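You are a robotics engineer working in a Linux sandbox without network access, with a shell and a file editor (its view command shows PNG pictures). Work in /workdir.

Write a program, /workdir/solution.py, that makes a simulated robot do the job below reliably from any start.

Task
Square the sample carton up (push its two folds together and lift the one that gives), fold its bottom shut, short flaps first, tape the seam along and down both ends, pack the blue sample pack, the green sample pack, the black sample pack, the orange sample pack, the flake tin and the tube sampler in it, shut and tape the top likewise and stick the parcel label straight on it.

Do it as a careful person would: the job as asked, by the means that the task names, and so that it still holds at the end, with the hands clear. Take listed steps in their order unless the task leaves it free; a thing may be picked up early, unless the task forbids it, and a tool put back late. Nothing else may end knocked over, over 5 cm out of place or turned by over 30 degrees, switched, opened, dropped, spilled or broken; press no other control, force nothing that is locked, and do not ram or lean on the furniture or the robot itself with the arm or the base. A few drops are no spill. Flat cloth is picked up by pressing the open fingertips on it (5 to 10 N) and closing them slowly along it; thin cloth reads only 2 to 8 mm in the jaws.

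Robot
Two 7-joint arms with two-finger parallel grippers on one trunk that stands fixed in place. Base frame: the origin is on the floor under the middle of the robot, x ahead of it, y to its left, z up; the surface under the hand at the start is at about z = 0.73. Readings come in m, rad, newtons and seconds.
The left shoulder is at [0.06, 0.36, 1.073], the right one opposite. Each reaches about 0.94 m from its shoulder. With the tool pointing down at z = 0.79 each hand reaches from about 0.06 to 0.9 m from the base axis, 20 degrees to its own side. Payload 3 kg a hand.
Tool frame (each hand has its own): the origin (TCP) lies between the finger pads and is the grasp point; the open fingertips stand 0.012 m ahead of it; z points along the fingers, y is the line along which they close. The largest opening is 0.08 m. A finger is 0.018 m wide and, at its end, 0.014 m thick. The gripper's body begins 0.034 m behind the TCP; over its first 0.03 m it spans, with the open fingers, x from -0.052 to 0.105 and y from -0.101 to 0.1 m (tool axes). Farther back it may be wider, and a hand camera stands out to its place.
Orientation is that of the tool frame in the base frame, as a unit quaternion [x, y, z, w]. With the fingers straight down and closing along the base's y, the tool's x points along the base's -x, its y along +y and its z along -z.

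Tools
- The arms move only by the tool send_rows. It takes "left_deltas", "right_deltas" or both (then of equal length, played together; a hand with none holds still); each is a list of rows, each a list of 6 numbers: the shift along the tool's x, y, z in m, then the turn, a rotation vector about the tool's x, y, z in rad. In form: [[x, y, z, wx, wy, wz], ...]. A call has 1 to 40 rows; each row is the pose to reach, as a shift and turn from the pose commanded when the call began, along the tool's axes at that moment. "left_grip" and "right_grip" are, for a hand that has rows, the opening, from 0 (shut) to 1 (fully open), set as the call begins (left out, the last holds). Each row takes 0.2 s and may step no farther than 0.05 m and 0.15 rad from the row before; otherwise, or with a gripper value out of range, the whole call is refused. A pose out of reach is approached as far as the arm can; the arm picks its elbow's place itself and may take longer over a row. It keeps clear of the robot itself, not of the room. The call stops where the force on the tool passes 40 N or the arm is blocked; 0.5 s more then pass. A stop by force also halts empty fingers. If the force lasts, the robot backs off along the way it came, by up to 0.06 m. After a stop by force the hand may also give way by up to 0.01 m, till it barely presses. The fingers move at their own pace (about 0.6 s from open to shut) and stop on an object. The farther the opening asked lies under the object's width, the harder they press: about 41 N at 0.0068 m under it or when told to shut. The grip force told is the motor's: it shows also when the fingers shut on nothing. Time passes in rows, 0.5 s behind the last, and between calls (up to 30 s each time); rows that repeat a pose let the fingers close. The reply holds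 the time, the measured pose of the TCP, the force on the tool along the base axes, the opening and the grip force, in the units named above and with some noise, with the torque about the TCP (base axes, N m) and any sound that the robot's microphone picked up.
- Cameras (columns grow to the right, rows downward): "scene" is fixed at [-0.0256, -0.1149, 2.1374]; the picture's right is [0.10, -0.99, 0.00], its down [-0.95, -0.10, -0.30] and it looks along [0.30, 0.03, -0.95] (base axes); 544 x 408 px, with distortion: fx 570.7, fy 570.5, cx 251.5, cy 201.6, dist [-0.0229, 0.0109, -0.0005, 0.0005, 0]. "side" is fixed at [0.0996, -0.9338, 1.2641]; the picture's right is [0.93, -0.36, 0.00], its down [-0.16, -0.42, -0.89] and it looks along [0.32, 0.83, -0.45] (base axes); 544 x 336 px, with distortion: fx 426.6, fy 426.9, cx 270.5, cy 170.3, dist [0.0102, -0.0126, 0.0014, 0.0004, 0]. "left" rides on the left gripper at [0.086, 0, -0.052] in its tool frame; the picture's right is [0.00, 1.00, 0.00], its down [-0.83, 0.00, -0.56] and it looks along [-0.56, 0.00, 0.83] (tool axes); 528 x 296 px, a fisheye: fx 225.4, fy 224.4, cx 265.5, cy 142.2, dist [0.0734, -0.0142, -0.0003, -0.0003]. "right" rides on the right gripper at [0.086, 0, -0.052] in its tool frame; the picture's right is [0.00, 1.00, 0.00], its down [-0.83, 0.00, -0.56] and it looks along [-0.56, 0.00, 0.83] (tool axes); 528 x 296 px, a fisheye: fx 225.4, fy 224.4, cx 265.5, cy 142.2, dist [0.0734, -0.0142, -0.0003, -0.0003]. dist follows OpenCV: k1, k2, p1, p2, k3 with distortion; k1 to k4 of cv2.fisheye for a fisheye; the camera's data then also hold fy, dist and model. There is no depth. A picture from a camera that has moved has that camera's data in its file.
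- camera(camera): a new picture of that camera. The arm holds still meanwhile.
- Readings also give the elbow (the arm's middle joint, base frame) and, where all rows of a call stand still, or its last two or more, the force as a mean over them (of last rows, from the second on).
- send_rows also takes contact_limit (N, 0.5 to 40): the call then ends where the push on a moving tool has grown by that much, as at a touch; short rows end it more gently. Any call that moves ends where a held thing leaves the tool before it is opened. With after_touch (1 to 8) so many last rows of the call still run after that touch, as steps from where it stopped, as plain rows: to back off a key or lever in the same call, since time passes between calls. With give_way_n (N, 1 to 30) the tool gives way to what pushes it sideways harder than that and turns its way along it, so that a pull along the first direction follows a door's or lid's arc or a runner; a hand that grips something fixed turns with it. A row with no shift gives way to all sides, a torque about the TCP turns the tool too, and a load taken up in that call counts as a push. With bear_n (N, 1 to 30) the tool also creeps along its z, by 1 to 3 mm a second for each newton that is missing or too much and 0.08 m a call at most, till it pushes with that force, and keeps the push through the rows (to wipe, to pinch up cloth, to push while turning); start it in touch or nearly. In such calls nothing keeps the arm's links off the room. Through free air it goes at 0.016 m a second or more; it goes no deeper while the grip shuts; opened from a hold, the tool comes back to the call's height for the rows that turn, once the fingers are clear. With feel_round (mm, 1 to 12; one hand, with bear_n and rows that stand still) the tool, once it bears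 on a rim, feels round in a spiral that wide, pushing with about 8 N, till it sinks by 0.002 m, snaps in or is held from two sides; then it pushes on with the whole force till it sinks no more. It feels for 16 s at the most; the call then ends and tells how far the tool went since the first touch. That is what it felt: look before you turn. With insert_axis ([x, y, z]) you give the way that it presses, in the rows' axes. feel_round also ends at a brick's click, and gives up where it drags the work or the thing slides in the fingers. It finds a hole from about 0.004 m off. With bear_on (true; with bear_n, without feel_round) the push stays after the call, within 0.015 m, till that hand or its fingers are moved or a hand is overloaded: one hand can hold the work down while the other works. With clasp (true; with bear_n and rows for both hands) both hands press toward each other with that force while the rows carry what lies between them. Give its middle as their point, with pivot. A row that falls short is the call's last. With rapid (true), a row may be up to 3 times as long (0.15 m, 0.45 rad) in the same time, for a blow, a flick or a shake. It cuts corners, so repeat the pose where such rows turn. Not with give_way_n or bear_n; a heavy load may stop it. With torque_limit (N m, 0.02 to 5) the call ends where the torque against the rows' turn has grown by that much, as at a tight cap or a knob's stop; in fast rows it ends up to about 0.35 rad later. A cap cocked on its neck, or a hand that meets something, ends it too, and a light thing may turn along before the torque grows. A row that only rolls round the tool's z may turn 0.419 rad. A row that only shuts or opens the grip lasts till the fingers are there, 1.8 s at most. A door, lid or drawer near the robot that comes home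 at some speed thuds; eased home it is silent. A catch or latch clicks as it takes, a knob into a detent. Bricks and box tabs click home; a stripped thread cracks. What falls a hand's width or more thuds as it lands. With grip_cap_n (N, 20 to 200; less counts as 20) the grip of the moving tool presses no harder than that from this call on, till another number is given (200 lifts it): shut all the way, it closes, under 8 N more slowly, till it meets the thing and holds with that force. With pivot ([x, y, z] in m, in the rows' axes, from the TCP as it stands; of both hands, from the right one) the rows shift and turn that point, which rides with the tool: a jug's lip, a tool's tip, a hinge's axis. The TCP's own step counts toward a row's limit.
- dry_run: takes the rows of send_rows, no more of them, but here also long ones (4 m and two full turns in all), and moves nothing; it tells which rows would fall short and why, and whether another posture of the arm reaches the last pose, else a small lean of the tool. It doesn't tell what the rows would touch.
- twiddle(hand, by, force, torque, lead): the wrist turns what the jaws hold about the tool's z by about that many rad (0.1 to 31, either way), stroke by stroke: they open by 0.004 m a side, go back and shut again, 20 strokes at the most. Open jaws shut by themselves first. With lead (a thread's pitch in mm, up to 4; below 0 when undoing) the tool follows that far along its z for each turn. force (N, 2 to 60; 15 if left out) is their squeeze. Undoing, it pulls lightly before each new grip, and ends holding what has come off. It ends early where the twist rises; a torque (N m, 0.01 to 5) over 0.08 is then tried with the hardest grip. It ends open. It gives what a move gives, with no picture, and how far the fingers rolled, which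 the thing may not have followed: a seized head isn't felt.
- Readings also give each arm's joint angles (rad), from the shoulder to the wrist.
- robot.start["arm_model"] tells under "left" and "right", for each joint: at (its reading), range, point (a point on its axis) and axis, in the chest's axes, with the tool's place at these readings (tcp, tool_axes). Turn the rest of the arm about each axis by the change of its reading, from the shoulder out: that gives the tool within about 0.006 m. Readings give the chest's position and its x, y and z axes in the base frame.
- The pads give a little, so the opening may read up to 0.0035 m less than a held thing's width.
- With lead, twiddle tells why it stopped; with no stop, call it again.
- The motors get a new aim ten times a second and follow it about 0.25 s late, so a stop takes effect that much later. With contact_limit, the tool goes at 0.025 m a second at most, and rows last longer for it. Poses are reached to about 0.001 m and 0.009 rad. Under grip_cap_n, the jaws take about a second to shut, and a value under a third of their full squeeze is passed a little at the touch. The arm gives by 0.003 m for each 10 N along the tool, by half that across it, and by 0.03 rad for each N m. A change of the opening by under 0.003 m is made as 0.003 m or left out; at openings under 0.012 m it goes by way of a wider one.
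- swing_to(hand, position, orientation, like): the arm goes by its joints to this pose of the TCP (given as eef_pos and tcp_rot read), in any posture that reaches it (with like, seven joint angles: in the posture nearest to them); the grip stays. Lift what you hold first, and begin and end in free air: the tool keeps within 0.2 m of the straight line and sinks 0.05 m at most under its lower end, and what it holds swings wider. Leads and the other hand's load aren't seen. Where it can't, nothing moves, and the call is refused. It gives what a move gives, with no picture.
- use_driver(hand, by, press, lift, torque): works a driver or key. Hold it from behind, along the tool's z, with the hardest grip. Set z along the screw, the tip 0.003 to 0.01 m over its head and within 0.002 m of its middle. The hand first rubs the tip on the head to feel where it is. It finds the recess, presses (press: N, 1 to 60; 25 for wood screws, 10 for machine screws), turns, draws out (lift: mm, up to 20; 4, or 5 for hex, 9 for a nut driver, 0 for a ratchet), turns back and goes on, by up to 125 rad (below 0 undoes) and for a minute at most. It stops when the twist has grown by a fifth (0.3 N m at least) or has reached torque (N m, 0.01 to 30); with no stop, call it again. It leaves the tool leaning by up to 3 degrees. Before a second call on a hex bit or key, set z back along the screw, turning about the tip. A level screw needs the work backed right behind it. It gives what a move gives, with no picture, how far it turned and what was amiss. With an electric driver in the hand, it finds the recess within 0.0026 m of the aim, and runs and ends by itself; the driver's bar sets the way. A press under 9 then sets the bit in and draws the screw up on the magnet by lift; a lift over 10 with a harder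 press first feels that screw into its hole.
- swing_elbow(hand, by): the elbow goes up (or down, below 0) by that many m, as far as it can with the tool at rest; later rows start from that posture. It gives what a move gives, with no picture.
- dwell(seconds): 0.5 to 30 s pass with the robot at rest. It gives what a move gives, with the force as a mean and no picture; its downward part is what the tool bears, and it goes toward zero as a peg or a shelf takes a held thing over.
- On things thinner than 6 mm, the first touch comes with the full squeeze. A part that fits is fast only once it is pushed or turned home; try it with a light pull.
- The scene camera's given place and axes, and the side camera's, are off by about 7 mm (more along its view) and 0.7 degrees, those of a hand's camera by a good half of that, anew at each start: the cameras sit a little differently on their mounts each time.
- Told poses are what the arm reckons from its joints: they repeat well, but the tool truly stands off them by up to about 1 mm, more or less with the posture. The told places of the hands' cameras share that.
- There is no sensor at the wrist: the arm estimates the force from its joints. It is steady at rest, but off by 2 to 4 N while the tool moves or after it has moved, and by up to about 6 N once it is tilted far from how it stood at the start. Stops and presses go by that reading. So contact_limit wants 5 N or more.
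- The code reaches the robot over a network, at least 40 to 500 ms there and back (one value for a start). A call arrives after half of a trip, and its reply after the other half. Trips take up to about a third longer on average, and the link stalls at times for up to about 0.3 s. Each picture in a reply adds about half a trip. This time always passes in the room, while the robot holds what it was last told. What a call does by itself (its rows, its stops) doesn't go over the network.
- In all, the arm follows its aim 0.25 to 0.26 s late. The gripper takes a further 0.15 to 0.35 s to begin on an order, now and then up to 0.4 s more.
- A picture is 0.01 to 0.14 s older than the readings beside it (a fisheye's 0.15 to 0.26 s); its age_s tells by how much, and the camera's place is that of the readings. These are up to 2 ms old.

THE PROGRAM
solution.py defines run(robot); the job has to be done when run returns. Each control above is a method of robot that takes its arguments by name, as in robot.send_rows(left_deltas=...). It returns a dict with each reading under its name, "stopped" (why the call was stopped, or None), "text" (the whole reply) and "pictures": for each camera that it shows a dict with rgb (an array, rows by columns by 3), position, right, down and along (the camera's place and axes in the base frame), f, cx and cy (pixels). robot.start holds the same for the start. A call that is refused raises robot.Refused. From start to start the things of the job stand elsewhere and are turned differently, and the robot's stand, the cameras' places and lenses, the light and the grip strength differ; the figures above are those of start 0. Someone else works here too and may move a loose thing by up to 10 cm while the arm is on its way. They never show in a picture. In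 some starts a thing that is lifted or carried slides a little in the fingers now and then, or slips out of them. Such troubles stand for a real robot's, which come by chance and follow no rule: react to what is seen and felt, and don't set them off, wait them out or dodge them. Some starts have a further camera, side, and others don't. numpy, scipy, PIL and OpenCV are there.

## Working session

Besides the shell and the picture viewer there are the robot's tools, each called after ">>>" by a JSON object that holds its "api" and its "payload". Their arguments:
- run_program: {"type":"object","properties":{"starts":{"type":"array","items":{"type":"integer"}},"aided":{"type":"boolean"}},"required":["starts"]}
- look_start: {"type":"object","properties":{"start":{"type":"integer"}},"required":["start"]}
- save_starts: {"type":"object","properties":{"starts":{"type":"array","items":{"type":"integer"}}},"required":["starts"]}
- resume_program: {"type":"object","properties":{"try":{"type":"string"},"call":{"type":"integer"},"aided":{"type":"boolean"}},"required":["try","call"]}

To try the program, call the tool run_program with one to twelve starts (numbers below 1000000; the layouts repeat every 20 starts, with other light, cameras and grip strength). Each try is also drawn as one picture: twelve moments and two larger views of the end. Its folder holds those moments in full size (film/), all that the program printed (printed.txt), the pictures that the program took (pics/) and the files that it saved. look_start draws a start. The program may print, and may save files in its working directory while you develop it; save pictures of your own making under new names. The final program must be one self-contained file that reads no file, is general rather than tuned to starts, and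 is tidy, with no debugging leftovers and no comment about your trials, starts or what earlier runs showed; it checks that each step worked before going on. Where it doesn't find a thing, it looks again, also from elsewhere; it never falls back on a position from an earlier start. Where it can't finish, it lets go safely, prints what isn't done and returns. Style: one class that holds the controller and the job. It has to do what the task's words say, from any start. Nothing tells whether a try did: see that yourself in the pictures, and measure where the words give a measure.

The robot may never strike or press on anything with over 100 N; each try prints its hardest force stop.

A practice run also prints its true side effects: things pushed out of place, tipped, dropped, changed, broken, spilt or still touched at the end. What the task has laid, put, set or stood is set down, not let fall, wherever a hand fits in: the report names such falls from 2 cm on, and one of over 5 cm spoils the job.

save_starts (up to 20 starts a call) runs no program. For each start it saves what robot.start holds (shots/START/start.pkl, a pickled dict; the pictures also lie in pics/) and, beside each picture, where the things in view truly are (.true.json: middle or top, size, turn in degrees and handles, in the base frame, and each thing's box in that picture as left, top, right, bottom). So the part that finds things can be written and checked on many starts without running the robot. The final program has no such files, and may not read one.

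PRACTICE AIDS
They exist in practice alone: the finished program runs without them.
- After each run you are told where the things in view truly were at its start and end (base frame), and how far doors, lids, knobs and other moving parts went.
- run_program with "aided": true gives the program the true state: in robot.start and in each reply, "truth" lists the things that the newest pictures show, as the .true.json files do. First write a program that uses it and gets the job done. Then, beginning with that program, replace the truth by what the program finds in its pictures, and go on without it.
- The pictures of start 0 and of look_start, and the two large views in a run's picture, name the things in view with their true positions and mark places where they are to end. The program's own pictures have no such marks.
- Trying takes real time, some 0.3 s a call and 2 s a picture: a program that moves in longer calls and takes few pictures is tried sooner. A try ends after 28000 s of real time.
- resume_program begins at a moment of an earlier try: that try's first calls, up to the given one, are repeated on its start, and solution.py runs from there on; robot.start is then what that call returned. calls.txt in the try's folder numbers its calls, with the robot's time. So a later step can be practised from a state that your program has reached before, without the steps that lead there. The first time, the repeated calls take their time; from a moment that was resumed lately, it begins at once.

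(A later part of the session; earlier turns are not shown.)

```bash
cd /workdir; cat src/p4b_tape.py src/p4c_pack.py src/p6_run.py; cat dev/harness.py dev/build.py
```

```text
    # ------------------------------------------------------------------ taping

    def see_gun(self):
        """Look at the tape gun from over its handle, and from farther off if it is not there. Gives its place."""
        for _ in range(4):
            known = self.places['gun']
            self.approach({'right': raised('right', gun_grip(known), 0.13, 0.05)}, 0.048)
            place = self.find_gun([self.picture('right')], known, 0.13)
            if place is None:
                place = self.find_gun(self.look({'right': gun_grip(known)[0]}, (180, 150, 210), 0, 0.45), known, 0.35)
            if place is not None:
                self.places['gun'] = place
                self.mark_things()
                if np.linalg.norm(gun_grip(place)[0] - gun_grip(known)[0]) < 0.015:
                    return place
        raise RuntimeError('the tape gun was not found')

    def close_on_gun(self, grip):
        self.move({'right': raised('right', grip, 0.04, 0)}, step=0.015, rest=2)
        if abs(self.squeeze('right', 0) - 0.022) > 0.004:
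            raise RuntimeError('the tape gun was not caught')

    def free_gun(self, place):
        """Where the hand does not fit over the gun's handle, draw the gun a little way by the top of the handle."""
        shift, = self.rank(lambda shift: {'right': [gun_grip(place + shift)]}, zip(GUN_SHIFTS), 0.4)[0]
        if any(shift):
            way = self.begin(lambda pitch: {'right': raised('right', gun_nip(place, pitch), 0.1, 0) + [gun_nip(place + shift, pitch)]},
                             zip((0, 20)), enough=0.3)['right']
            self.close_on_gun(way[1])
            self.move({'right': way[2:]}, step=0.005, rest=1)
            self.squeeze('right', 0.048)
            self.move({'right': raised('right', way[2], 0.05)})
        self.places['gun'] = self.places['gun left'] = place + shift
        return self.see_gun()

    def take_gun(self):
        """Take the tape gun by its handle and lift it."""
        place = self.see_gun()
        if self.off_gun(self.carton) < -0.03:
            raise RuntimeError('the tape gun lies too near the carton')
        if np.linalg.norm(place[:2] - self.places.get('gun left', 0 * X)[:2]) > 0.02:
            place = self.free_gun(place)
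        self.close_on_gun(gun_grip(place))
        self.places.setdefault('gun home', place)
        self.held['right'], self.seat = 'gun', SEAT
        del self.things['gun']
        self.move({'right': raised('right', gun_grip(place), 0.05)}, step=0.01)
        self.move({'right': raised('right', gun_grip(place), 0.1, 0.2, 0.35)}, step=0.03)

    def put_gun_back(self):
        way = raised('right', gun_grip(self.places['gun home'], self.seat), 0.35, 0.2, 0.1, 0.03, 0.005, -0.002)
        self.approach({'right': way[:3]})
        self.move({'right': way[1:4]}, step=0.03, rest=2)
        self.move({'right': way[4:]}, step=0.0016, contact_limit=6)
        self.release('right', 0.048)
        self.move({'right': way[3:1:-1]})
        self.places['gun'] = self.places['gun left'] = self.places.pop('gun home')
        self.mark_things()

    def lean_on(self, plan, holds):
        """The left hand goes over the carton, to come down in one of the ways that leave room for the gun. Gives the low pose."""
        return self.begin(lambda *hold: {'left': plan(*hold)['left'][:2]}, self.rank(plan, holds), 0.078)['left'][1]

    def hold_shut(self, low, angles):
        """The left fingers follow the long flaps down through these angles: fingers that slid on them would drag the carton."""
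        for angle in np.radians(angles):
            width = WIDTH - 2 * (0.068 * np.sin(angle) - CARD * np.cos(angle))
            self.move({'left': [shifted(low, Z * (0.068 * np.cos(angle) - 0.002))]}, width, 0.015)
        self.bear('left', 22)

    def see_seam(self):
        """Tell from the left hand's picture, as it holds the flaps shut, just where the carton and its seam are."""
        views = [self.picture('left')]
        self.expect(slice(4, 8), 90)
        self.carton = self.fit(views, self.brown, carton_shape, self.carton, (0.01, 0.01, 4) + (1e-6,) * 6, (24, 16, 10, 6, 4, 3, 2))[0]
        rim, along, across = self.carton_axes()
        ends, part = np.array(list(product(np.arange(-0.015, 0.0151, 0.0005), repeat=2))), np.linspace(0, 1, 45)[:, None]
        lines = rim + Z * CARD + along * (part - 0.5) * 0.21 + across * (ends @ np.c_[1 - part, part].T)[..., None]
        light = self.values_at(views, lambda view: view['light'] - cv2.blur(view['light'], (9, 9)), lines)[0].mean(1)
        near, far = ends[light.argmin()]
        self.note('seam', self.carton, near, far, light.min())
        if light.min() < -0.06:
            self.carton[:3] += (*across[:2] * (near + far) / 2, np.degrees((far - near) / 0.21))
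        self.note('seam', self.carton)

    def stand_back(self, away):
        self.move({'left': leaving(self.aim['left'], away)})
        self.park('left')

    def roll(self, points, step=0.006, leg=None, sound='rip'):
        """Take the gun through points of its stroke. A leg of the taping counts as done once its sound is heard."""
        rim, along, _ = self.carton_axes()
        self.sounds = ''
        self.move({'right': stroke(rim, along, points, self.seat)}, step=step, turn=0.04)
        if sound in self.sounds:
            self.untaped.discard(leg)
        return sound in self.sounds

    def feel_roller(self):
        """Touch a flap beside the seam with the roller, to learn how far it stands out of the hand."""
        rim, along, across = self.carton_axes()
        high, low = stroke(rim - across * 0.045, along, [(0.095, 0.034, 80), (0.095, -0.006, 80)], self.seat)
        self.move({'right': [shifted(high, Z * 0.03), high]}, step=0.02, rest=3)
        free = self.force('right')[2]
        if not self.move({'right': [low]}, step=0.002, contact_limit=6):
            raise RuntimeError('the roller did not meet the carton')
        height = self.pose('right')[0][2] - low[0][2] - 0.006 + (self.force('right')[2] - free) * 0.00005
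        self.note('roller', height - CARD - 0.0125)
        self.seat = shifted(self.seat, X * (CARD + 0.0125 - height))
        self.roll([(0.12, 0.04, 85), (0.15, 0.03, 88)], 0.02)

    def tape_seam(self):
        """Run the tape up the far end, along the seam and down the near end while the left hand steadies the carton."""
        self.slide_for(partial(taping_stages, self.carton[RIM]), WALL_HOLDS, self.off_gun, True)
        self.take_gun()
        self.see_carton()
        rim, along, across = self.carton_axes()
        self.approach({'right': stroke(rim, along, WHOLE_STROKE)})
        low = self.lean_on(partial(far_end_plan, rim, along), FAR_END_HOLDS)
        self.confirm_carton(['left'])
        self.hold_shut(low, range(40, 90, 8))
        self.see_seam()
        self.feel_roller()
        self.roll(FAR_END[1:2], 0.025)
        self.roll(FAR_END[2:3], 0.004, 'far end')
        self.roll(FAR_END[3:4], 0.006, 'far end')
        if 'far end' in self.untaped:
            raise RuntimeError('the tape did not take at the far end')
        self.roll(FAR_END[4:7], 0.003)
        self.roll(FAR_END[7:])
        self.stand_back(across - along * 0.7)
        self.roll(SEAM, 0.006, 'seam')
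        self.hold_shut(self.lean_on(partial(near_end_plan, *self.carton_axes()[:2]), NEAR_END_HOLDS), (60, 88))
        self.roll(NEAR_END[:2], 0.003)
        self.roll(NEAR_END[2:4], 0.003)
        self.roll(NEAR_END[4:5], 0.003)
        self.roll(NEAR_END[5:], 0.006, 'near end')
        for point in CUT:
            if self.roll([point], 0.006, 'cut', 'snap'):
                break
        self.roll(GUN_AWAY[:1], 0.01)
        self.roll(GUN_AWAY[1:], 0.025)
        self.stand_back(across)
        self.put_gun_back()
        self.see_carton()

    def sees_tape(self):
        """Whether the last views show the tape along the seam: where it does not gleam, it is less blue than the card."""
        rim, along, across = self.carton_axes()
        grid = rim + Z * CARD + along * np.linspace(-0.1, 0.1, 21)[:, None, None] + across * vec(-0.05, -0.01, 0.01, 0.05)[:, None]
        tints = [self.sample(view['hue'][..., 1], self.project(view, grid)) @ (0.5, -0.5, -0.5, 0.5) for view in self.views]
        self.note('tape', np.max(tints, 0).round(2))
        return np.percentile(np.max(tints, 0), 70) > 0.15

    def is_taped(self):
        return not self.untaped and self.sees_tape()

    # ------------------------------------------------------------------ turning over

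    def turn_over(self):
        """Slide the carton round till its long walls face the hands, clasp it between them and roll it over."""
        self.slide_for(turning_stages, WALL_HOLDS)
        foot, _, across = axes_at(self.carton, 0)
        plan, clasp = turn_over_plan(foot, across * np.sign(across[1])), dict(bear_n=10, clasp=True)
        self.approach(plan, 0.056)
        self.confirm_carton(HANDS)
        self.move(portion(plan, 1, 3), step=0.02)
        self.move(portion(plan, 3, 4), step=0.004, rest=10, **clasp)
        self.carry(portion(plan, 3, 5), step=0.006, **clasp)
        self.carry(portion(plan, 4, -3), step=0.015, turn=0.08, **clasp)
        self.move(portion(plan, -3, -2), step=0.005, rest=1, **clasp)
        self.move(portion(plan, -2, -1), step=0.01)
        self.move(portion(plan, -1))
        self.see_carton()
        if not self.sees_tape():
            self.carton[4:] = 0, 0, 0, 0, LOW_RIM
            self.untaped = set(LEGS)

    # ------------------------------------------------------------------ packing

    def see_goods(self, items, around, distance=0.33):
        """Look down on a place and find goods there."""
        views = self.look({'left': vec(*around[:2], TABLE)}, (110, 145, 180), -30, distance)
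        for item in items:
            self.goods[item[0]] = self.find_goods(views, item, around, 0.75 * distance)

    def grip_gently(self, hand, width, press):
        """The goods crush in a full grip, or when the jaws meet them at speed: close on them in small steps."""
        for spare in (0.0064, 0.0032, 0):
            self.squeeze(hand, width - press + spare)
        return self.reading[hand + '_grip_force'] > 1.5

    def take_goods(self, index):
        """Look at one of the goods from over it, take it and lift it."""
        def grip(hand, turn, *heights):
            x, y, yaw, level = self.goods[name]
            return {hand: raised(hand, gripping(vec(x, y, level + size[2] - BITE), heading(yaw + turn)), *heights)}

        name, size, *_, press = item = GOODS[index]
        if not self.goods:
            self.see_goods(GOODS[::-1], self.places['board'])
        for attempt in range(7):
            known = self.goods[name]
            if known is None:
                self.see_goods([item], self.places['board'] - Y * 0.07 * attempt, 0.33 + 0.02 * attempt)
                continue
            turns = sorted((0, 180), key=lambda turn: abs(wrap(known[2] + turn - 135)))
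            hand, turn = self.rank(lambda *variant: grip(*variant, 0.13, 0, 0.22), product(HANDS, turns), 0.3)[0]
            self.approach(grip(hand, turn, 0.13, 0, 0.22), 0.08)
            place = self.goods[name] = self.find_goods([self.picture(hand)], item, known, 0.12)
            if place is None:
                continue
            place[2] = known[2] + wrap(place[2] - known[2], 180)
            if np.linalg.norm(place[:2] - known[:2]) > 0.025 or abs(place[2] - known[2]) > 15:
                continue
            way = grip(hand, turn, 0.032, 0, 0.022, 0.1, 0.22)[hand]
            self.move({hand: way[:1]}, size[1] + 0.018, 0.03, rest=1)
            if not self.move({hand: way[1:2]}, step=0.005, contact_limit=8) and self.grip_gently(hand, size[1], press):
                self.held[hand], self.goods[name] = name, None
                self.move({hand: way[2:3]}, step=0.008)
                self.move({hand: way[3:]}, step=0.03)
                return
            self.squeeze(hand, size[1] + 0.018)
            self.move({hand: way[2:4]})
        raise RuntimeError(f'the {name} could not be taken')

    def over_stack(self, index):
        """Bring a hand over a stack and make sure of the carton's place. Gives that hand and its way down."""
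        def build(hand, side):
            return {hand: packing_way(self.carton, index, side)}

        sides = sorted((1, -1), key=lambda side: -side * heading(self.carton[2])[0])
        hand, side = self.rank(build, product(self.held or HANDS, sides), 0.3)[0]
        self.approach(build(hand, side))
        self.carton = self.former = self.confirm_carton([hand])
        return hand, build(hand, side)[hand]

    def pack(self, index):
        """Put one of the goods on its stack, at a place where the flaps do not hang over the other goods."""
        if not self.held:
            self.slide_for(packing_stages, OPEN_HOLDS, self.off_goods)
            self.take_goods(index)
        hand, way = self.over_stack(index)
        self.move({hand: way[1:2]}, step=0.03, rest=1)
        self.move({hand: way[2:]}, step=0.005, contact_limit=7)
        self.note('short', self.pose(hand)[0] - way[-1][0])
        self.release(hand, GOODS[index][1][1] + 0.013)
        self.move({hand: way[2::-1]}, step=0.025)

    def is_packed(self, index):
        """Look into the carton for one of the goods."""
        if self.held:
            return False
        self.over_stack(index)
        return self.find_goods(self.views, GOODS[index], self.carton, 0.075, TABLE + 2 * CARD + PACK[2] * (index // 2)) is not None

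    # ------------------------------------------------------------------ labelling

    def choose_roll(self):
        """How far the hand that pinches the label is rolled, for its wrist to stay within reach."""
        self.wrist_roll, = self.rank(partial(label_pinch, self.places['label']), zip(LABEL_ROLLS), 0.4)[0]
        return self.wrist_roll

    def take_label(self):
        """Look at the label on its feeder, pinch its free end and peel it off."""
        for attempt in range(3):
            around = vec(*self.places['label'][:2], TABLE + FEEDER)
            place = self.find_label(self.look({'right': around}, (270, 225, 180), -25, 0.22 + 0.08 * attempt), around, 0.12)
            if place is not None:
                break
        else:
            raise RuntimeError('the label was not found')
        self.places['label'] = place
        plan = label_pinch(place, self.choose_roll())
        self.approach(plan, 0.04)
        self.move(portion(plan, 1, 2), step=0.02, rest=1)
        self.move(portion(plan, 2, 3), step=0.008, rest=1)
        self.move(portion(plan, 3, 4), step=0.005, rest=1)
        self.squeeze('right', 0)
        self.move(portion(plan, 4), step=0.008)
        if self.find_label([self.picture('right')], place, 0.03) is not None:
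            raise RuntimeError('the label was not caught')
        self.held['right'] = 'label'

    def lay_label(self):
        """Set the label's hanging end on the carton's top beside the seam, and lay the rest down after it."""
        if not self.held:
            self.slide_for(partial(label_stages, self.choose_roll()), WALL_HOLDS)
            self.take_label()
        self.see_carton()
        plan = self.begin(partial(label_arc, self.carton, self.wrist_roll), LAYS)
        self.confirm_carton(['right'])
        self.move(portion(plan, 1, 2), step=0.02, rest=5)
        self.move(portion(plan, 2, 3), step=0.005, rest=2)
        self.move(portion(plan, 3, -1), step=0.008)
        self.move(portion(plan, -1), step=0.002, contact_limit=6)
        self.release('right', 0.014)
        self.shift('right', self.aim['right'][1][:, 2] * -0.07, step=0.006)
        self.see_carton()

    def label_on_carton(self):
        """Place and turn of the label in the last views of the carton, or None."""
        return self.find_label(self.views, self.carton, 0.09, LOW_RIM + CARD, self.carton[2])

    def press_label(self):
        """Press the label down from end to end with the fingertips."""
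        def build(hand, turn):
            ways = [pressing(vec(x, y, TABLE + LOW_RIM + CARD) + heading(yaw) * ahead, heading(yaw + turn), 0, 1) for ahead in (0.04, 0, -0.04)]
            return {hand: [ways[0][0]] + [way[1] for way in ways]}

        x, y, yaw = self.label_on_carton()
        (hand, way), = self.begin(build, product(HANDS[::-1], (180, 0)), 0.035).items()
        for pose in way[1:]:
            self.move({hand: [shifted(pose, Z * 0.03), pose]}, step=0.02)
            self.bear(hand, 8)
            self.shift(hand, Z * 0.035, step=0.01)
        self.see_carton()

    def is_labelled(self):
        place = self.label_on_carton()
        return place is not None and abs(wrap(place[2] - self.carton[2], 180)) < 6

    # ------------------------------------------------------------------ the job

    def steps(self):
        """Each step of the job: its name, how it is done, and how to tell that it worked."""
        def flaps_between(flaps, low, high):
            return lambda: low < self.carton[flaps].min() and self.carton[flaps].max() < high

        return [
            ('finding the things', self.survey, lambda: self.carton is not None),
            ('squaring the carton up', self.square_up, lambda: self.carton[CORNER] > 75),
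            ('standing it up', self.stand_up, lambda: len(self.carton) > RIM),
            ('spreading the long bottom flaps', self.spread_long_flaps, flaps_between(LONG, -135, -25)),
            ('folding the short bottom flaps', self.fold_short_flaps, flaps_between(SHORT, 45, 135)),
            ('folding the long bottom flaps', self.fold_long_flaps, flaps_between(LONG, 25, 135)),
            ('taping the bottom', self.tape_seam, self.is_taped),
            ('turning the carton over', self.turn_over, lambda: self.carton[RIM] < WALL + FLAP / 2),
            ('spreading the long top flaps', self.spread_long_flaps, flaps_between(LONG, -135, -25)),
            ('spreading the short top flaps', self.spread_short_flaps, flaps_between(SHORT, -135, -25)),
            *((f'packing the {name}', partial(self.pack, index), partial(self.is_packed, index)) for index, (name, *_) in enumerate(GOODS)),
            ('shutting the top', self.fold_top, flaps_between(LONG, 25, 135)),
            ('taping the top', self.tape_seam, self.is_taped),
            ('laying the label on', self.lay_label, lambda: self.label_on_carton() is not None),
            ('pressing the label down straight', self.press_label, self.is_labelled)]

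    def back_off(self):
        """Bring the hands clear, with the gun put back. A hand that holds nothing of the job opens."""
        self.aim = {hand: self.pose(hand) for hand in HANDS}
        grips = {hand: min(self.opening(hand) + 0.015, 0.08) for hand in HANDS if hand not in self.held}
        with suppress(*self.troubles):
            self.move({hand: raised(hand, shifted(pose, -pose[1][:, 2] * 0.02), 0.06) for hand, pose in self.aim.items()}, grips, 0.012)
        for hand in HANDS:
            with suppress(*self.troubles):
                self.put_gun_back() if self.held.get(hand) == 'gun' else self.park(hand)

    def attempt(self, name, step, worked):
        """Do a step till it has worked. After a trouble, back off and look at the carton anew."""
        for _ in range(4):
            try:
                step()
            except self.troubles as trouble:
                print(f'Trouble in {name}: {trouble}')
                self.note('TROUBLE', name, trouble)
                self.back_off()
                if self.carton is not None:
                    with suppress(*self.troubles):
                        self.see_carton()
            with suppress(*self.troubles):
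                if worked():
                    return True
        return False

    def run(self):
        steps = self.steps()
        while steps and self.attempt(*steps[0]):
            del steps[0]
        self.back_off()
        print('Not done: ' + ', '.join(name for name, *_ in steps) if steps else 'The parcel is packed, taped and labelled.')


import base64, os, sys, pickle, time, traceback
np.set_printoptions(precision=4, suppress=True, linewidth=220)


class Dev(Packer):
    count = 0
    tries = 2

    def attempt(self, name, step, worked):
        def checked():
            ok = worked()
            if not ok:
                self.note('NOT WORKED', name); Dev.misses = getattr(Dev, 'misses', 0) + 1
                if Dev.misses > MAXFAIL: raise SystemExit('too many misses')
            return ok
        return Packer.attempt(self, name, step, checked)

    def back_off(self):
        Dev.fails = getattr(Dev, 'fails', 0) + 1
        if Dev.fails > MAXFAIL: raise SystemExit('too many troubles')
        Packer.back_off(self)

    split = 0

    def move(self, plan, grip=None, step=0.045, turn=0.14, rest=0, **options):
        if not self.split or options or step > 0.0085:
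            return Packer.move(self, plan, grip, step, turn, rest, **options)
        rows = filled({hand: [self.aim[hand], *way] + [way[-1]] * rest for hand, way in plan.items()}, step, turn)
        for first in range(0, len(rows[next(iter(plan))]), self.split):
            Packer.move(self, portion(rows, first, first + self.split), grip, step * 1.01, turn * 1.01)

    def note(self, *items):
        with open('log.txt', 'a') as f:
            print(*[round(float(i), 3) if isinstance(i, (float, np.floating)) else i for i in items], file=f)

    def call(self, control, **a):
        before = {h: (self.joints(h), self.aim[h]) for h in HANDS}
        try:
            reply = Packer.call(self, control, **a)
        except self.robot.Refused as e:
            self.note('   REFUSED', control, e)
            raise
        self.count += 1
        if control == 'send_rows' and not reply['stopped']:
            for h in HANDS:
                if len(a.get(h + '_deltas', [])) > 3: pickle.dump((h, *before[h], a[h + '_deltas'], self.joints(h)), open('ik.pkl', 'ab'))
        f, names = sys._getframe(1), []
        while f and f.f_code.co_name not in ('run', 'attempt') and len(names) < 3:
            if f.f_code.co_name not in ('move', 'shift', '<listcomp>'): names.append(f.f_code.co_name)
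            f = f.f_back
        odd = [l for l in reply.get('text', '').split('\n') if l and not l.startswith(('t:', 'left_', 'right_', 'chest', 'taken', 'right joints', 'left joints', 'truth', 'stops so far'))]
        hands = [h for h in HANDS if h + '_deltas' in a or a.get('hand') == h or abs(self.force(h)).max() > 8]
        self.note('#%d %.0fs %s %s' % (self.count, self.reading['t'], '<'.join(names), a.get('camera', '')),
                  *['%s p%s F%s o%.4f' % (h[0], self.pose(h)[0].round(4), self.force(h).round(1), self.opening(h)) for h in hands], ' / '.join(odd)[:260])
        if control == 'camera':
            self.shots = getattr(self, 'shots', []) + [dict(n=self.count, name=a['camera'], pic=reply['pictures'][a['camera']], opening={h: self.opening(h) for h in HANDS},
                                                            truth=reply.get('truth'), mount=dict(self.mount), hue=dict(self.table_hue))]
            pickle.dump(self.shots[-1], open('shot%03d.pkl' % self.count, 'wb')); self.shots = []
        T = {t['name']: t for t in reply.get('truth') or []}
        old = getattr(self, 'ang', None); old = old if isinstance(old, dict) else {}
        ang = {''.join(w[0].upper() if w in ('bottom', 'top') else w[0] for w in n.split()[2:4]): round(t['now']) for n, t in sorted(T.items()) if 'now' in t and 'carton' in n}
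        if 'sample carton' in T: ang['c'] = '%s,%s,%s' % (T['sample carton']['centre'], T['sample carton']['yaw'], T['sample carton']['tilt'])
        if 'sample carton inside' in T: ang['in'] = T['sample carton inside']['top']
        for n, t in T.items():
            if 'gun' in n and self.held.get('right') == 'gun' and control == 'camera': ang['gun'] = '%s,%s,%s,inhand%s' % (t['centre'], t['yaw'], t['tilt'], ((vec(*t['handles'][0]) - self.pose('right')[0]) @ self.pose('right')[1]).round(4))
        for t in reply.get('truth') or []:
            if t['name'] in ('sample pack', 'flake tin', 'tube sampler') and self.goods and (names[:1] == ['squeeze'] or names[:1] == ['bear']):
                rim, al, ac = self.carton_axes(); d = vec(*t['centre']) - rim
                if np.hypot(*d[:2]) < 0.14: ang['%s%d%+d' % (t['name'][-4:], round((d[2] + 0.086) / 0.023), np.sign(d @ al))] = '%.3f,%.3f,%.3f,y%.0f,t%d' % (d @ al, d @ ac, t['centre'][2], wrap(t['yaw'] - self.carton[2], 180), t['tilt'])
            if t['name'] == 'parcel label' and t['centre'][1] > -0.45: ang['label'] = '%s,%s,%s' % (t['centre'], t['yaw'], t['tilt'])
        new = {k: v for k, v in ang.items() if old.get(k) != v and k != 'bw'}
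        if new: self.note('      T', *['%s=%s' % (k, str(v).replace(' ', '')) for k, v in new.items()])
        self.ang = {**old, **ang}
        return reply


def run(robot):
    job = Dev(robot) if STATE is None else Dev.__new__(Dev)
    if STATE is not None:
        job.__dict__.update(pickle.loads(base64.b64decode(STATE)))
        job.robot = robot
        d = job.__dict__
        if 'standing' in d:
            d['carton'] = d['former'] = np.r_[d.pop('standing'), d['rim_height']]; d.pop('radii', None)
        if abs(robot.start['t'] - job.reading['t']) > 3:
            job.reading.update(robot.start); job.aim = {h: job.pose(h) for h in HANDS}
        job.troubles = (RuntimeError, robot.Refused)
        for k, v in dict(goods={}, held={}, untaped=set(LEGS), sounds='', views=None).items(): d.setdefault(k, v)
    def save():
        state = {k: v for k, v in job.__dict__.items() if k not in ('robot', 'troubles', 'views')}
        state['reading'] = {k: v for k, v in job.reading.items() if k not in ('pictures', 'truth')}
        pickle.dump(state, open('state%03d.pkl' % job.count, 'wb'))

    todo = []
    for name in STEPS:
        if name[0].isdigit():
            a, _, b = name.rstrip('()').partition('-'); todo += list(range(int(a), int(b or a) + 1))
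        else: todo.append(name)
    for name in todo:
        t0 = time.process_time(); ok = True
        title = '%d %s' % (name, job.steps()[name][0]) if isinstance(name, int) else name[:40].replace('\n', ' ')
        job.note('==== ' + title)
        try:
            if isinstance(name, int): ok = job.attempt(*job.steps()[name])
            else: exec(name if name.startswith('job') else 'job.' + name, dict(globals(), job=job))
        except BaseException:
            e = sys.exc_info(); print('CRASH', repr(e[1]), [(f.name, f.lineno) for f in traceback.extract_tb(e[2])][1:]); job.note('FAILED', repr(e[1])); ok = False
        save()
        job.note('==== end', title, ok, 'call', job.count, 'cpu', time.process_time() - t0)
        if not ok: print('FAILED', title, 'call', job.count); break
    else: print('done: call', job.count, 't=%.0f' % job.reading['t'])
#!/usr/bin/env python3
# build.py [-r TRY CALL] step step ...   (no steps: final program)
import sys,os,base64,py_compile
a=sys.argv[1:]; state=None
if a and a[0]=='-r':
    state=base64.b64encode(open('/workdir/runs/%s/state%03d.pkl'%(a[1],int(a[2])),'rb').read()).decode(); a=a[3:]
a=['job;'+'\n'+open(x[1:]).read() if x[0]=='@' else x for x in a]
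src=''.join(open('/workdir/src/'+f).read() for f in sorted(os.listdir('/workdir/src')) if f.endswith('.py'))
src+=open('/workdir/dev/harness.py').read()+'\n\nMAXFAIL = '+os.environ.get('MF','3')+'\nSTEPS = %r\nSTATE = %r\n'%([s if '(' in s or s.startswith('job') else s+'()' for s in a],state)
open('/workdir/solution.py','w').write(src); py_compile.compile('/workdir/solution.py',doraise=True)
```

```bash
cd /workdir; cat dev/lv.sh; for s in 13 17 0; do echo "=== $s"; awk '/==== 1 /,/==== end 1 /' runs/078_start$s/log.txt | cut -c1-260 | head -60; done
```

```text
#!/bin/bash
# lv.sh RUN [from-pattern] [n lines] [cut]
grep -v "picture<\|elbow" /workdir/runs/$1/log.txt | sed -e "s/ o0\.0[0-9]*//g" -e 's/  */ /g' -e 's/\[ /[/g' -e 's/ \]/]/g' | awk -v p="${2:-====}" 'f||$0~p{f=1;print}' | head -${3:-60} | cut -c1-${4:-220}
=== 13
==== 1 squaring the carton up
rank (array([  0.4923,   0.1128, -94.9707,   2.    ]), 'right', 12) [0.538  0.538  0.4189 0.4189]
rank (180,) [ 0.5531 -0.0264 -0.2941 -2.3531]
#10 13s glide<approach<begin  l p[0.4762 0.1387 0.8597] F[1.2 1.  1. ] o0.0479 r p[ 0.4936 -0.0628  0.8597] F[-0.7 -1.2 -0.4] o0.0479 
      T bT=0
#11 13s picture<confirm_carton<drag left 
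#12 13s picture<confirm_carton<drag right 
carton [  0.4786   0.1176 -84.9613   1.9995] 0.775
#13 16s drag<make_room<square_up  l p[0.4753 0.1391 0.7619] F[-0.2  0.5  0.4] o0.0479 r p[ 0.4943 -0.0626  0.7614] F[-0.2 -0.2 -0.3] o0.0479 
#14 19s bear<drag<make_room  l p[0.4757 0.1389 0.7532] F[-0.3  3.5  8.4] o0.0475 
#15 22s bear<drag<make_room  r p[ 0.4947 -0.0624  0.7561] F[-3.6 -2.   7.4] o0.0479 
#16 24s drag<make_room<square_up  l p[0.4942 0.1337 0.7534] F[-0.9  3.3  7.3] o0.0479 r p[ 0.4795 -0.0669  0.756 ] F[ 1.9 -1.2  7.3] o0.0475 
      T c=[0.494,0.113,0.732],-94.0,0 in=[0.45,0.116,0.813]
#17 26s drag<make_room<square_up  l p[0.4938 0.1337 0.8103] F[ 0.2  0.3 -2. ] o0.0479 r p[ 0.4766 -0.0673  0.8104] F[ 0.1 -0.4 -2.3] o0.0479 
      T in=[0.449,0.116,0.813]
rank (120,) [ 1.      1.      1.     -1.4969]
#18 28s glide<approach<begin  l p[0.4229 0.1438 0.9954] F[0.6 0.  0.1] o0.0799 r p[ 0.4216 -0.077   0.995 ] F[-0.8 -0.6 -2.2] o0.0799 
#19 28s picture<look<see_carton left 
#20 28s picture<look<see_carton right 
carton [  0.4899   0.1144 -94.4201   2.    ] 0.791
carton [  0.4898   0.1145 -94.4089   2.    ] 0.793
rank (array([  0.4899,   0.1144, -94.4201,   2.    ]), 'right', 12) [ 0.5309  0.5309 -3.765  -4.0987]
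#21 30s glide<approach<square_up  l p[0.5002 0.2425 0.8625] F[0.4 1.8 1. ] o0.0640 r p[ 0.4704 -0.1721  0.8674] F[-1.1 -0.9 -2.5] o0.0000 
#22 30s picture<confirm_carton<square_up left 
#23 30s picture<confirm_carton<square_up right 
carton [  0.4899   0.1139 -94.3917   1.9999] 0.564
carton [  0.4937   0.1125 -94.4091   2.0002] 0.993
#24 32s square_up  l p[0.4994 0.2428 0.7686] F[-0.5  0.3  0.1] o0.0640 r p[ 0.4704 -0.1726  0.7724] F[-1.  -0.9 -0.6] o0.0000 
#25 34s square_up  l p[0.4996 0.2433 0.7444] F[ 0.6 -0.2  0.6] o0.0640 r p[ 0.4703 -0.1727  0.747 ] F[-0.1  0.4 -0.5] o0.0000 
#26 36s square_up  l p[0.4995 0.2423 0.7434] F[ 0.8 23.   1.1] o0.0640 r p[ 0.4714 -0.1621  0.7463] F[ -2.  -25.5   4.4] o0.0000 
      T rT=0 c=[0.494,0.119,0.732],-94.0,0 in=[0.449,0.121,0.814]
#27 44s square_up  l p[0.4991 0.2432 0.7569] F[0.2 2.8 0.4] o0.0640 r p[ 0.4781 -0.0518  0.8836] F[-1.5 -1.7  0.1] o0.0000 stopped in row 34 (right hand): the force on the tool passed its limit at 40 N (the readings are from after the stop); the commanded pose
      T lw=90 rw=90 c=[0.49,0.073,0.733],-94.0,1 in=[0.445,0.078,0.815]
TROUBLE squaring the carton up stopped in row 34 (right hand): the force on the tool passed its limit at 40 N (the readings are from after the stop); the commanded pose is now the measured one
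#28 46s back_off<back_off  l p[0.4992 0.2422 0.8366] F[-0.4 -0.4 -0.4] o0.0789 r p[ 0.4783 -0.0513  0.9641] F[-0.6  0.9 -0.9] o0.0149 
      T fT=0 lw=29 c=[0.494,0.136,0.732],-94.0,0 in=[0.449,0.139,0.813]
#29 48s glide<rise<park  l p[0.4994 0.2401 1.0802] F[-0.5  0.8 -0.6] o0.0789 
      T rw=29
#30 51s glide<park<back_off  l p[0.4199 0.5008 1.0997] F[-0.9 -0.1  0.4] o0.0789 
#31 52s glide<rise<park  r p[ 0.4791 -0.0516  1.0811] F[-0.5  0.1 -1.9] o0.0149 
#32 55s glide<park<back_off  r p[ 0.4169 -0.4997  1.1004] F[-0.5 -1.4 -1.1] o0.0149 
rank (120,) [ 1.      1.      1.     -1.4969]
#33 59s glide<approach<begin  l p[0.4192 0.1623 1.0452] F[0.2 2.2 0.3] o0.0789 r p[ 0.4208 -0.0551  1.0473] F[-1.1 -1.6 -0.5] o0.0799 
#34 59s picture<look<see_carton left 
#35 59s picture<look<see_carton right 
carton [  0.4912   0.1359 -94.5466  29.098 ] 0.894
carton [  0.4908   0.1364 -94.8112   2.    ] 0.397 [  0.493    0.161  -94.8682   2.0001] 0.427
NOT WORKED squaring the carton up
rank (array([  0.488 ,   0.096 , -94.5466,   2.    ]), 'right', -12) [0.5311 0.5935 0.6194 0.6115]
rank (180,) [ 0.6251 -0.2522 -0.3751 -0.9394]
#36 62s glide<approach<begin  l p[0.4932 0.1567 0.9329] F[-0.8  1.1  0.6] o0.0479 r p[ 0.4768 -0.0455  0.9324] F[-2.4 -1.2 -0.7] o0.0479 
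#37 62s picture<confirm_carton<drag left 
#38 62s picture<confirm_carton<drag right 
carton [  0.4918   0.1359 -94.2749  28.3711] 0.416
carton [  0.4946   0.1368 -94.687   27.8686] 0.754
#39 66s drag<make_room<square_up  l p[0.4927 0.1572 0.7608] F[-0.1  0.2  0.6] o0.0479 r p[ 0.4777 -0.0446  0.7614] F[ 0.3  0.  -0.9] o0.0479 
      T lw=4 rw=4 c=[0.492,0.145,0.732],-93.0,0 in=[0.447,0.148,0.813]
#40 68s bear<drag<make_room  l p[0.4926 0.1569 0.7535] F[-3.2  0.6  7.8] o0.0479 
      T lw=2 rw=2 in=[0.448,0.148,0.813]
#41 72s bear<drag<make_room  r p[ 0.478  -0.0447  0.756 ] F[-2.8 -2.1  7.7] o0.0479 
=== 17
==== 1 squaring the carton up
rank (array([  0.5924,   0.0505, -71.0755,   2.    ]), 'right', -12) [0.5246 0.5335 0.6166 0.5819]
rank (180,) [ 0.943  -0.0066 -1.8013 -2.0921]
#10 14s glide<approach<begin  l p[0.6032 0.0653 0.8596] F[ 3.3 -2.1 -0.1] o0.0481 r p[ 0.6685 -0.1261  0.8608] F[-1.  -0.9  0. ] o0.0481 
      T bT=0 fB=0
#11 14s picture<confirm_carton<drag left 
#12 14s picture<confirm_carton<drag right 
carton [  0.61     0.0459 -71.0913   1.9995] 0.607
carton [  0.614    0.0368 -71.4046   1.9991] 0.576 [  0.614    0.0368 -71.4046   1.9991] 0.576
#13 16s drag<make_room<square_up  l p[0.6037 0.0655 0.7621] F[ 2.2 -2.1  0.5] o0.0481 r p[ 0.6696 -0.1248  0.7614] F[ 1.2 -1.6  0.2] o0.0481 
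#14 19s bear<drag<make_room  l p[0.6038 0.0654 0.7531] F[-1.1 -0.3  8. ] o0.0481 
#15 22s bear<drag<make_room  r p[ 0.6694 -0.125   0.7559] F[-1.5 -3.3  8.1] o0.0481 
      T c=[0.611,0.046,0.732],-71.0,0
#16 24s drag<make_room<square_up  l p[0.5878 0.0694 0.7533] F[ 3.5 -2.3  5.1] o0.0479 r p[ 0.6542 -0.1209  0.756 ] F[ 3.4 -2.8  6.2] o0.0477 
      T c=[0.596,0.051,0.732],-71.0,0 in=[0.554,0.036,0.813]
#17 26s drag<make_room<square_up  l p[0.5852 0.0717 0.8115] F[ 1.8 -2.5  0. ] o0.0481 r p[ 0.651  -0.1207  0.8095] F[ 0.  -0.6 -1.3] o0.0481 
      T c=[0.595,0.051,0.732],-71.0,0 in=[0.553,0.037,0.813]
rank (120,) [ 1.      1.      1.     -1.4969]
#18 29s glide<approach<begin  l p[0.5556 0.0858 0.9962] F[ 1.5  0.  -0.6] o0.0799 r p[ 0.555  -0.1357  0.9948] F[1.4 0.2 0.3] o0.0799 
#19 29s picture<look<see_carton left 
#20 29s picture<look<see_carton right 
carton [  0.5936   0.0501 -71.211    2.    ] 0.974
carton [  0.5936   0.0501 -71.2117   2.    ] 0.974
rank (array([  0.5936,   0.0501, -71.211 ,   2.    ]), 'right', 12) [ 0.3383  0.5246 -2.9079 -3.0884]
#21 32s glide<approach<square_up  l p[0.5517 0.1727 0.8626] F[ 0.7 -2.7 -1.3] o0.0641 r p[ 0.6899 -0.2195  0.8674] F[ 0.5 -1.4  0.1] o0.0000 
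#22 32s picture<confirm_carton<square_up left 
#23 32s picture<confirm_carton<square_up right 
      T rT=0 rw=2
carton [  0.5939   0.05   -71.1813   1.9994] 0.775
#24 34s square_up  l p[0.5514 0.1723 0.7679] F[ 1.1 -1.3  1. ] o0.0641 r p[ 0.6878 -0.2213  0.7721] F[ 0.4 -1.3  0.9] o0.0000 
      T rB=0
#25 36s square_up  l p[0.5506 0.1716 0.7436] F[ 2.4 -2.1  2.1] o0.0641 r p[ 0.6881 -0.2214  0.7463] F[ 0.1 -1.1  0.9] o0.0000 
#26 38s square_up  l p[0.5519 0.1703 0.743 ] F[-7.7 17.   5.9] o0.0641 r p[ 0.6851 -0.2143  0.7471] F[  8.3 -22.4   0.4] o0.0000 
      T c=[0.594,0.053,0.732],-71.0,0 in=[0.552,0.039,0.813]
#27 46s square_up  l p[0.552  0.1715 0.7567] F[-1.   2.7  3.5] o0.0641 r p[ 0.6484 -0.1088  0.8838] F[ 2.6 -5.2  0. ] o0.0090 stopped in row 34 (right hand): the force on the tool passed its limit at 40 N (the readings are from after the stop); the commanded p
      T lw=89 rw=89 c=[0.608,0.011,0.735],-71.0,2 in=[0.565,-0.001,0.817]
TROUBLE squaring the carton up stopped in row 34 (right hand): the force on the tool passed its limit at 40 N (the readings are from after the stop); the commanded pose is now the measured one
#28 48s back_off<back_off  l p[0.5515 0.1713 0.8362] F[ 0.7 -0.8 -1.4] o0.0790 r p[ 0.648  -0.1082  0.9641] F[ 0.3  0.4 -0.6] o0.0239 
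      T lw=28 c=[0.59,0.043,0.732],-74.0,0 in=[0.548,0.03,0.813]
#29 50s glide<rise<park  l p[0.5535 0.1686 1.0803] F[ 1.3 -1.1 -0.3] o0.0790 
      T rw=28
#30 52s glide<park<back_off  l p[0.4204 0.5002 1.0998] F[ 1.3 -1.9 -1.3] o0.0790 
#31 54s glide<rise<park  r p[ 0.6479 -0.1088  1.0803] F[-1.  -0.3 -0.5] o0.0239 
#32 57s glide<park<back_off  r p[ 0.4196 -0.4985  1.0992] F[1.2 0.3 0.4] o0.0239 
rank (120,) [ 1.      1.      1.     -1.4969]
#33 61s glide<approach<begin  l p[0.5508 0.1014 1.0477] F[ 3.4 -3.1 -1.6] o0.0790 r p[ 0.5484 -0.1173  1.045 ] F[-0.2 -0.9 -0.7] o0.0797 
#34 61s picture<look<see_carton left 
#35 61s picture<look<see_carton right 
carton [  0.5891   0.0417 -73.8778  27.7382] 0.906
carton [  0.5893   0.0425 -73.1132   2.    ] 0.442 [  0.5893   0.0425 -73.1257   2.    ] 0.442
NOT WORKED squaring the carton up
rank (array([  0.5891,   0.0417, -73.8778,  27.7382]), 'right', 12) [ 0.5828  0.5828 -2.8795 -3.4936]
#36 64s glide<approach<square_up  l p[0.5539 0.1655 0.8635] F[-0.5 -3.   0.9] o0.0641 r p[ 0.6664 -0.2183  0.9371] F[-0.8 -0.3 -0.5] o0.0000 
#37 64s picture<confirm_carton<square_up left 
#38 64s picture<confirm_carton<square_up right 
carton [  0.5893   0.0415 -73.8855  26.8151] 0.8
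#39 66s square_up  l p[0.553  0.1653 0.7677] F[ 0.6 -1.9 -0.3] o0.0641 r p[ 0.6666 -0.2192  0.8411] F[ 0.9 -0.4 -0.4] o0.0000 
#40 68s square_up  l p[0.5529 0.165  0.7429] F[ 0.5 -3.7  3.4] o0.0637 r p[ 0.6666 -0.2186  0.8159] F[ 0.9 -1.1  2.1] o0.0000 
#41 69s square_up  l p[0.5538 0.1646 0.743 ] F[-0.7  1.3  1.3] o0.0641 r p[ 0.664  -0.2093  0.8175] F[ 1.1 -7.4  2.7] o0.0000 
      T c=[0.59,0.045,0.732],-74.0,0 in=[0.547,0.032,0.813]
=== 0
==== 1 squaring the carton up
rank (array([  0.4737,  -0.0206, -91.1053,   2.    ]), 'right', 12) [0.5307 0.5307 0.3725 0.1975]
rank (180,) [ 0.305  -0.3988 -0.3988 -2.6338]
#11 18s glide<rise<park  r p[ 0.3542 -0.2336  1.0802] F[-0.6 -0.7 -1.1] o0.0800 
      T fT=0
#12 22s glide<park<approach  r p[ 0.4187 -0.5001  1.1008] F[-0.5  0.9 -1.6] o0.0800 
#13 23s glide<rise<swing  l p[0.3546 0.0632 1.0802] F[-1.5 -0.8  1. ] o0.0800 
#14 25s swing<approach<begin  l p[0.3838 0.1226 1.1398] F[-1.2 -1.3  1.3] o0.0800 
#15 27s swing<approach<begin  l p[0.3853 0.0222 0.8597] F[-1.1 -2.   1.7] o0.0800 
      T bT=0
#16 29s swing<approach<begin  r p[ 0.3806 -0.2801  1.14  ] F[ 0.  -0.3 -0.9] o0.0800 
#17 32s swing<approach<begin  r p[ 0.3799 -0.1801  0.8602] F[-1.4 -0.7 -0.7] o0.0800 
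#18 33s approach<begin<drag  l p[0.3853 0.022  0.8594] F[-0.3 -1.7  1.4] o0.0480 r p[ 0.38   -0.1794  0.8599] F[-0.6  0.4 -1.9] o0.0480 
#19 33s picture<confirm_carton<drag left 
#20 33s picture<confirm_carton<drag right 
carton [  0.384    0.0011 -91.0098   1.9993] 0.445
carton [  0.3858   0.0048 -91.9568   1.9995] 0.532 [  0.3839   0.0114 -90.6241   1.9995] 0.513
#21 37s drag<make_room<square_up  l p[0.3848 0.0225 0.7616] F[ 1.  -1.7  3.5] o0.0480 r p[ 0.3796 -0.1798  0.762 ] F[-0.4 -0.5  0.8] o0.0480 
#22 40s bear<drag<make_room  l p[0.3859 0.0229 0.7531] F[-1.8  1.4  7.7] o0.0479 
      T in=[0.337,0.002,0.813]
#23 43s bear<drag<make_room  r p[ 0.38   -0.1793  0.7556] F[-3.5 -1.  10. ] o0.0478 
      T in=[0.337,0.002,0.814]
#24 48s drag<make_room<square_up  l p[0.4747 0.0003 0.7532] F[-3.2 -2.   6.3] o0.0479 r p[ 0.469  -0.2011  0.7557] F[-3.1  0.8  4.4] o0.0479 
      T c=[0.466,-0.02,0.732],-91.0,0 in=[0.422,-0.02,0.813]
#25 49s drag<make_room<square_up  l p[0.4733 0.0007 0.8115] F[-1.3 -1.9  1.2] o0.0480 r p[ 0.4703 -0.2017  0.8122] F[-0.5  0.2 -1.1] o0.0480 
rank (120,) [ 1.      1.      1.     -1.4969]
#26 52s glide<approach<begin  l p[0.4093 0.0094 0.9965] F[-1.1 -0.9  2.3] o0.0800 r p[ 0.4094 -0.2095  0.9957] F[-1.9 -0.4 -0.2] o0.0800 
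#27 52s picture<look<see_carton left 
#28 52s picture<look<see_carton right 
carton [  0.468   -0.0209 -90.7306   2.0007] 0.768
carton [  0.3874  -0.0234 -90.8835   2.0003] 0.161 [  0.468   -0.0209 -90.7276   2.0008] 0.77
rank (array([  0.4681,  -0.0109, -90.7306,   2.    ]), 'right', 12) [0.5116 0.3942 0.3368 0.2896]
rank (180,) [ 0.4765 -0.2958 -0.2958 -2.3665]
#29 56s glide<approach<begin  l p[ 0.4678 -0.0006  0.8603] F[-1.5 -2.8  1.5] o0.0480 r p[ 0.4658 -0.2027  0.86  ] F[-2.2 -0.5 -0.9] o0.0480 
#30 56s picture<confirm_carton<drag left 
#31 56s picture<confirm_carton<drag right 
carton [  0.4685  -0.0209 -90.7336   2.0007] 0.483
carton [  0.4707  -0.0291 -91.5647   2.    ] 0.59 [  0.4696  -0.029  -90.6405   2.0003] 0.488
#32 60s drag<make_room<square_up  l p[0.4688 0.0003 0.7621] F[-0.1  0.9  2. ] o0.0480 r p[ 0.465  -0.2018  0.7631] F[-2.  -0.2 -0.4] o0.0480 
#33 64s bear<drag<make_room  l p[0.4689 0.0005 0.7531] F[-2.1  0.6  9.6] o0.0479 
#34 67s bear<drag<make_room  l p[0.4689 0.0005 0.7531] F[0.9 0.2 8.3] o0.0479 r p[ 0.4648 -0.2028  0.7556] F[-2.1 -2.5  9.4] o0.0480 
#35 68s drag<make_room<square_up  l p[0.4692 0.0096 0.7531] F[-2.2 -2.7  7. ] o0.0480 r p[ 0.4661 -0.193   0.7557] F[ 0.8 -3.2  5.7] o0.0480 
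      T c=[0.467,-0.012,0.732],-91.0,0 in=[0.422,-0.011,0.813]
#36 70s drag<make_room<square_up  l p[0.4676 0.0106 0.8111] F[ 0.2 -1.2  1.2] o0.0480 r p[ 0.4659 -0.1913  0.8116] F[-0.9 -0.7 -1.1] o0.0480 
      T c=[0.467,-0.011,0.732],-91.0,0
rank (120,) [ 1.      1.      1.     -1.4969]
#37 72s glide<approach<begin  l p[0.4036 0.0191 0.9954] F[ 0.3 -0.1  0.8] o0.0800 r p[ 0.4038 -0.2011  0.9967] F[-0.1  0.5 -0.7] o0.0800 
elbow [[ 0.991 -0.49  -0.572  2.702 -0.339  0.885 -0.353]] [[ 0.7198 -0.4356 -0.294   2.7095 -0.1654  0.8518 -0.4851]]
#38 74s lift_elbows<glide<approach  r p[ 0.4039 -0.2005  0.9963] F[-0.3 -0.1 -1.5] o0.0800 
elbow [ 0.74  -0.433 -0.314  2.705 -0.175  0.857 -0.482]
#39 74s picture<look<see_carton left 
#40 74s picture<look<see_carton right 
carton [  0.4681  -0.012  -90.4901   2.0013] 0.82
carton [  0.4681  -0.012  -90.4911   2.0013] 0.823
rank (array([  0.4681,  -0.012 , -90.4901,   2.0013]), 'right', 12) [ 0.5103 -0.2588 -3.5228 -3.9353]
#41 78s glide<approach<square_up  l p[0.4691 0.1158 0.8633] F[-1.4 -0.3  0.9] o0.0640 r p[ 0.4671 -0.2993  0.8668] F[-1.2 -0.6 -0.7] o0.0000 
#42 78s picture<confirm_carton<square_up left 
#43 78s picture<confirm_carton<square_up right 
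carton [  0.4683  -0.012  -90.4244   2.0011] 0.674
carton [  0.469   -0.0118 -90.4783   2.0014] 0.662
```

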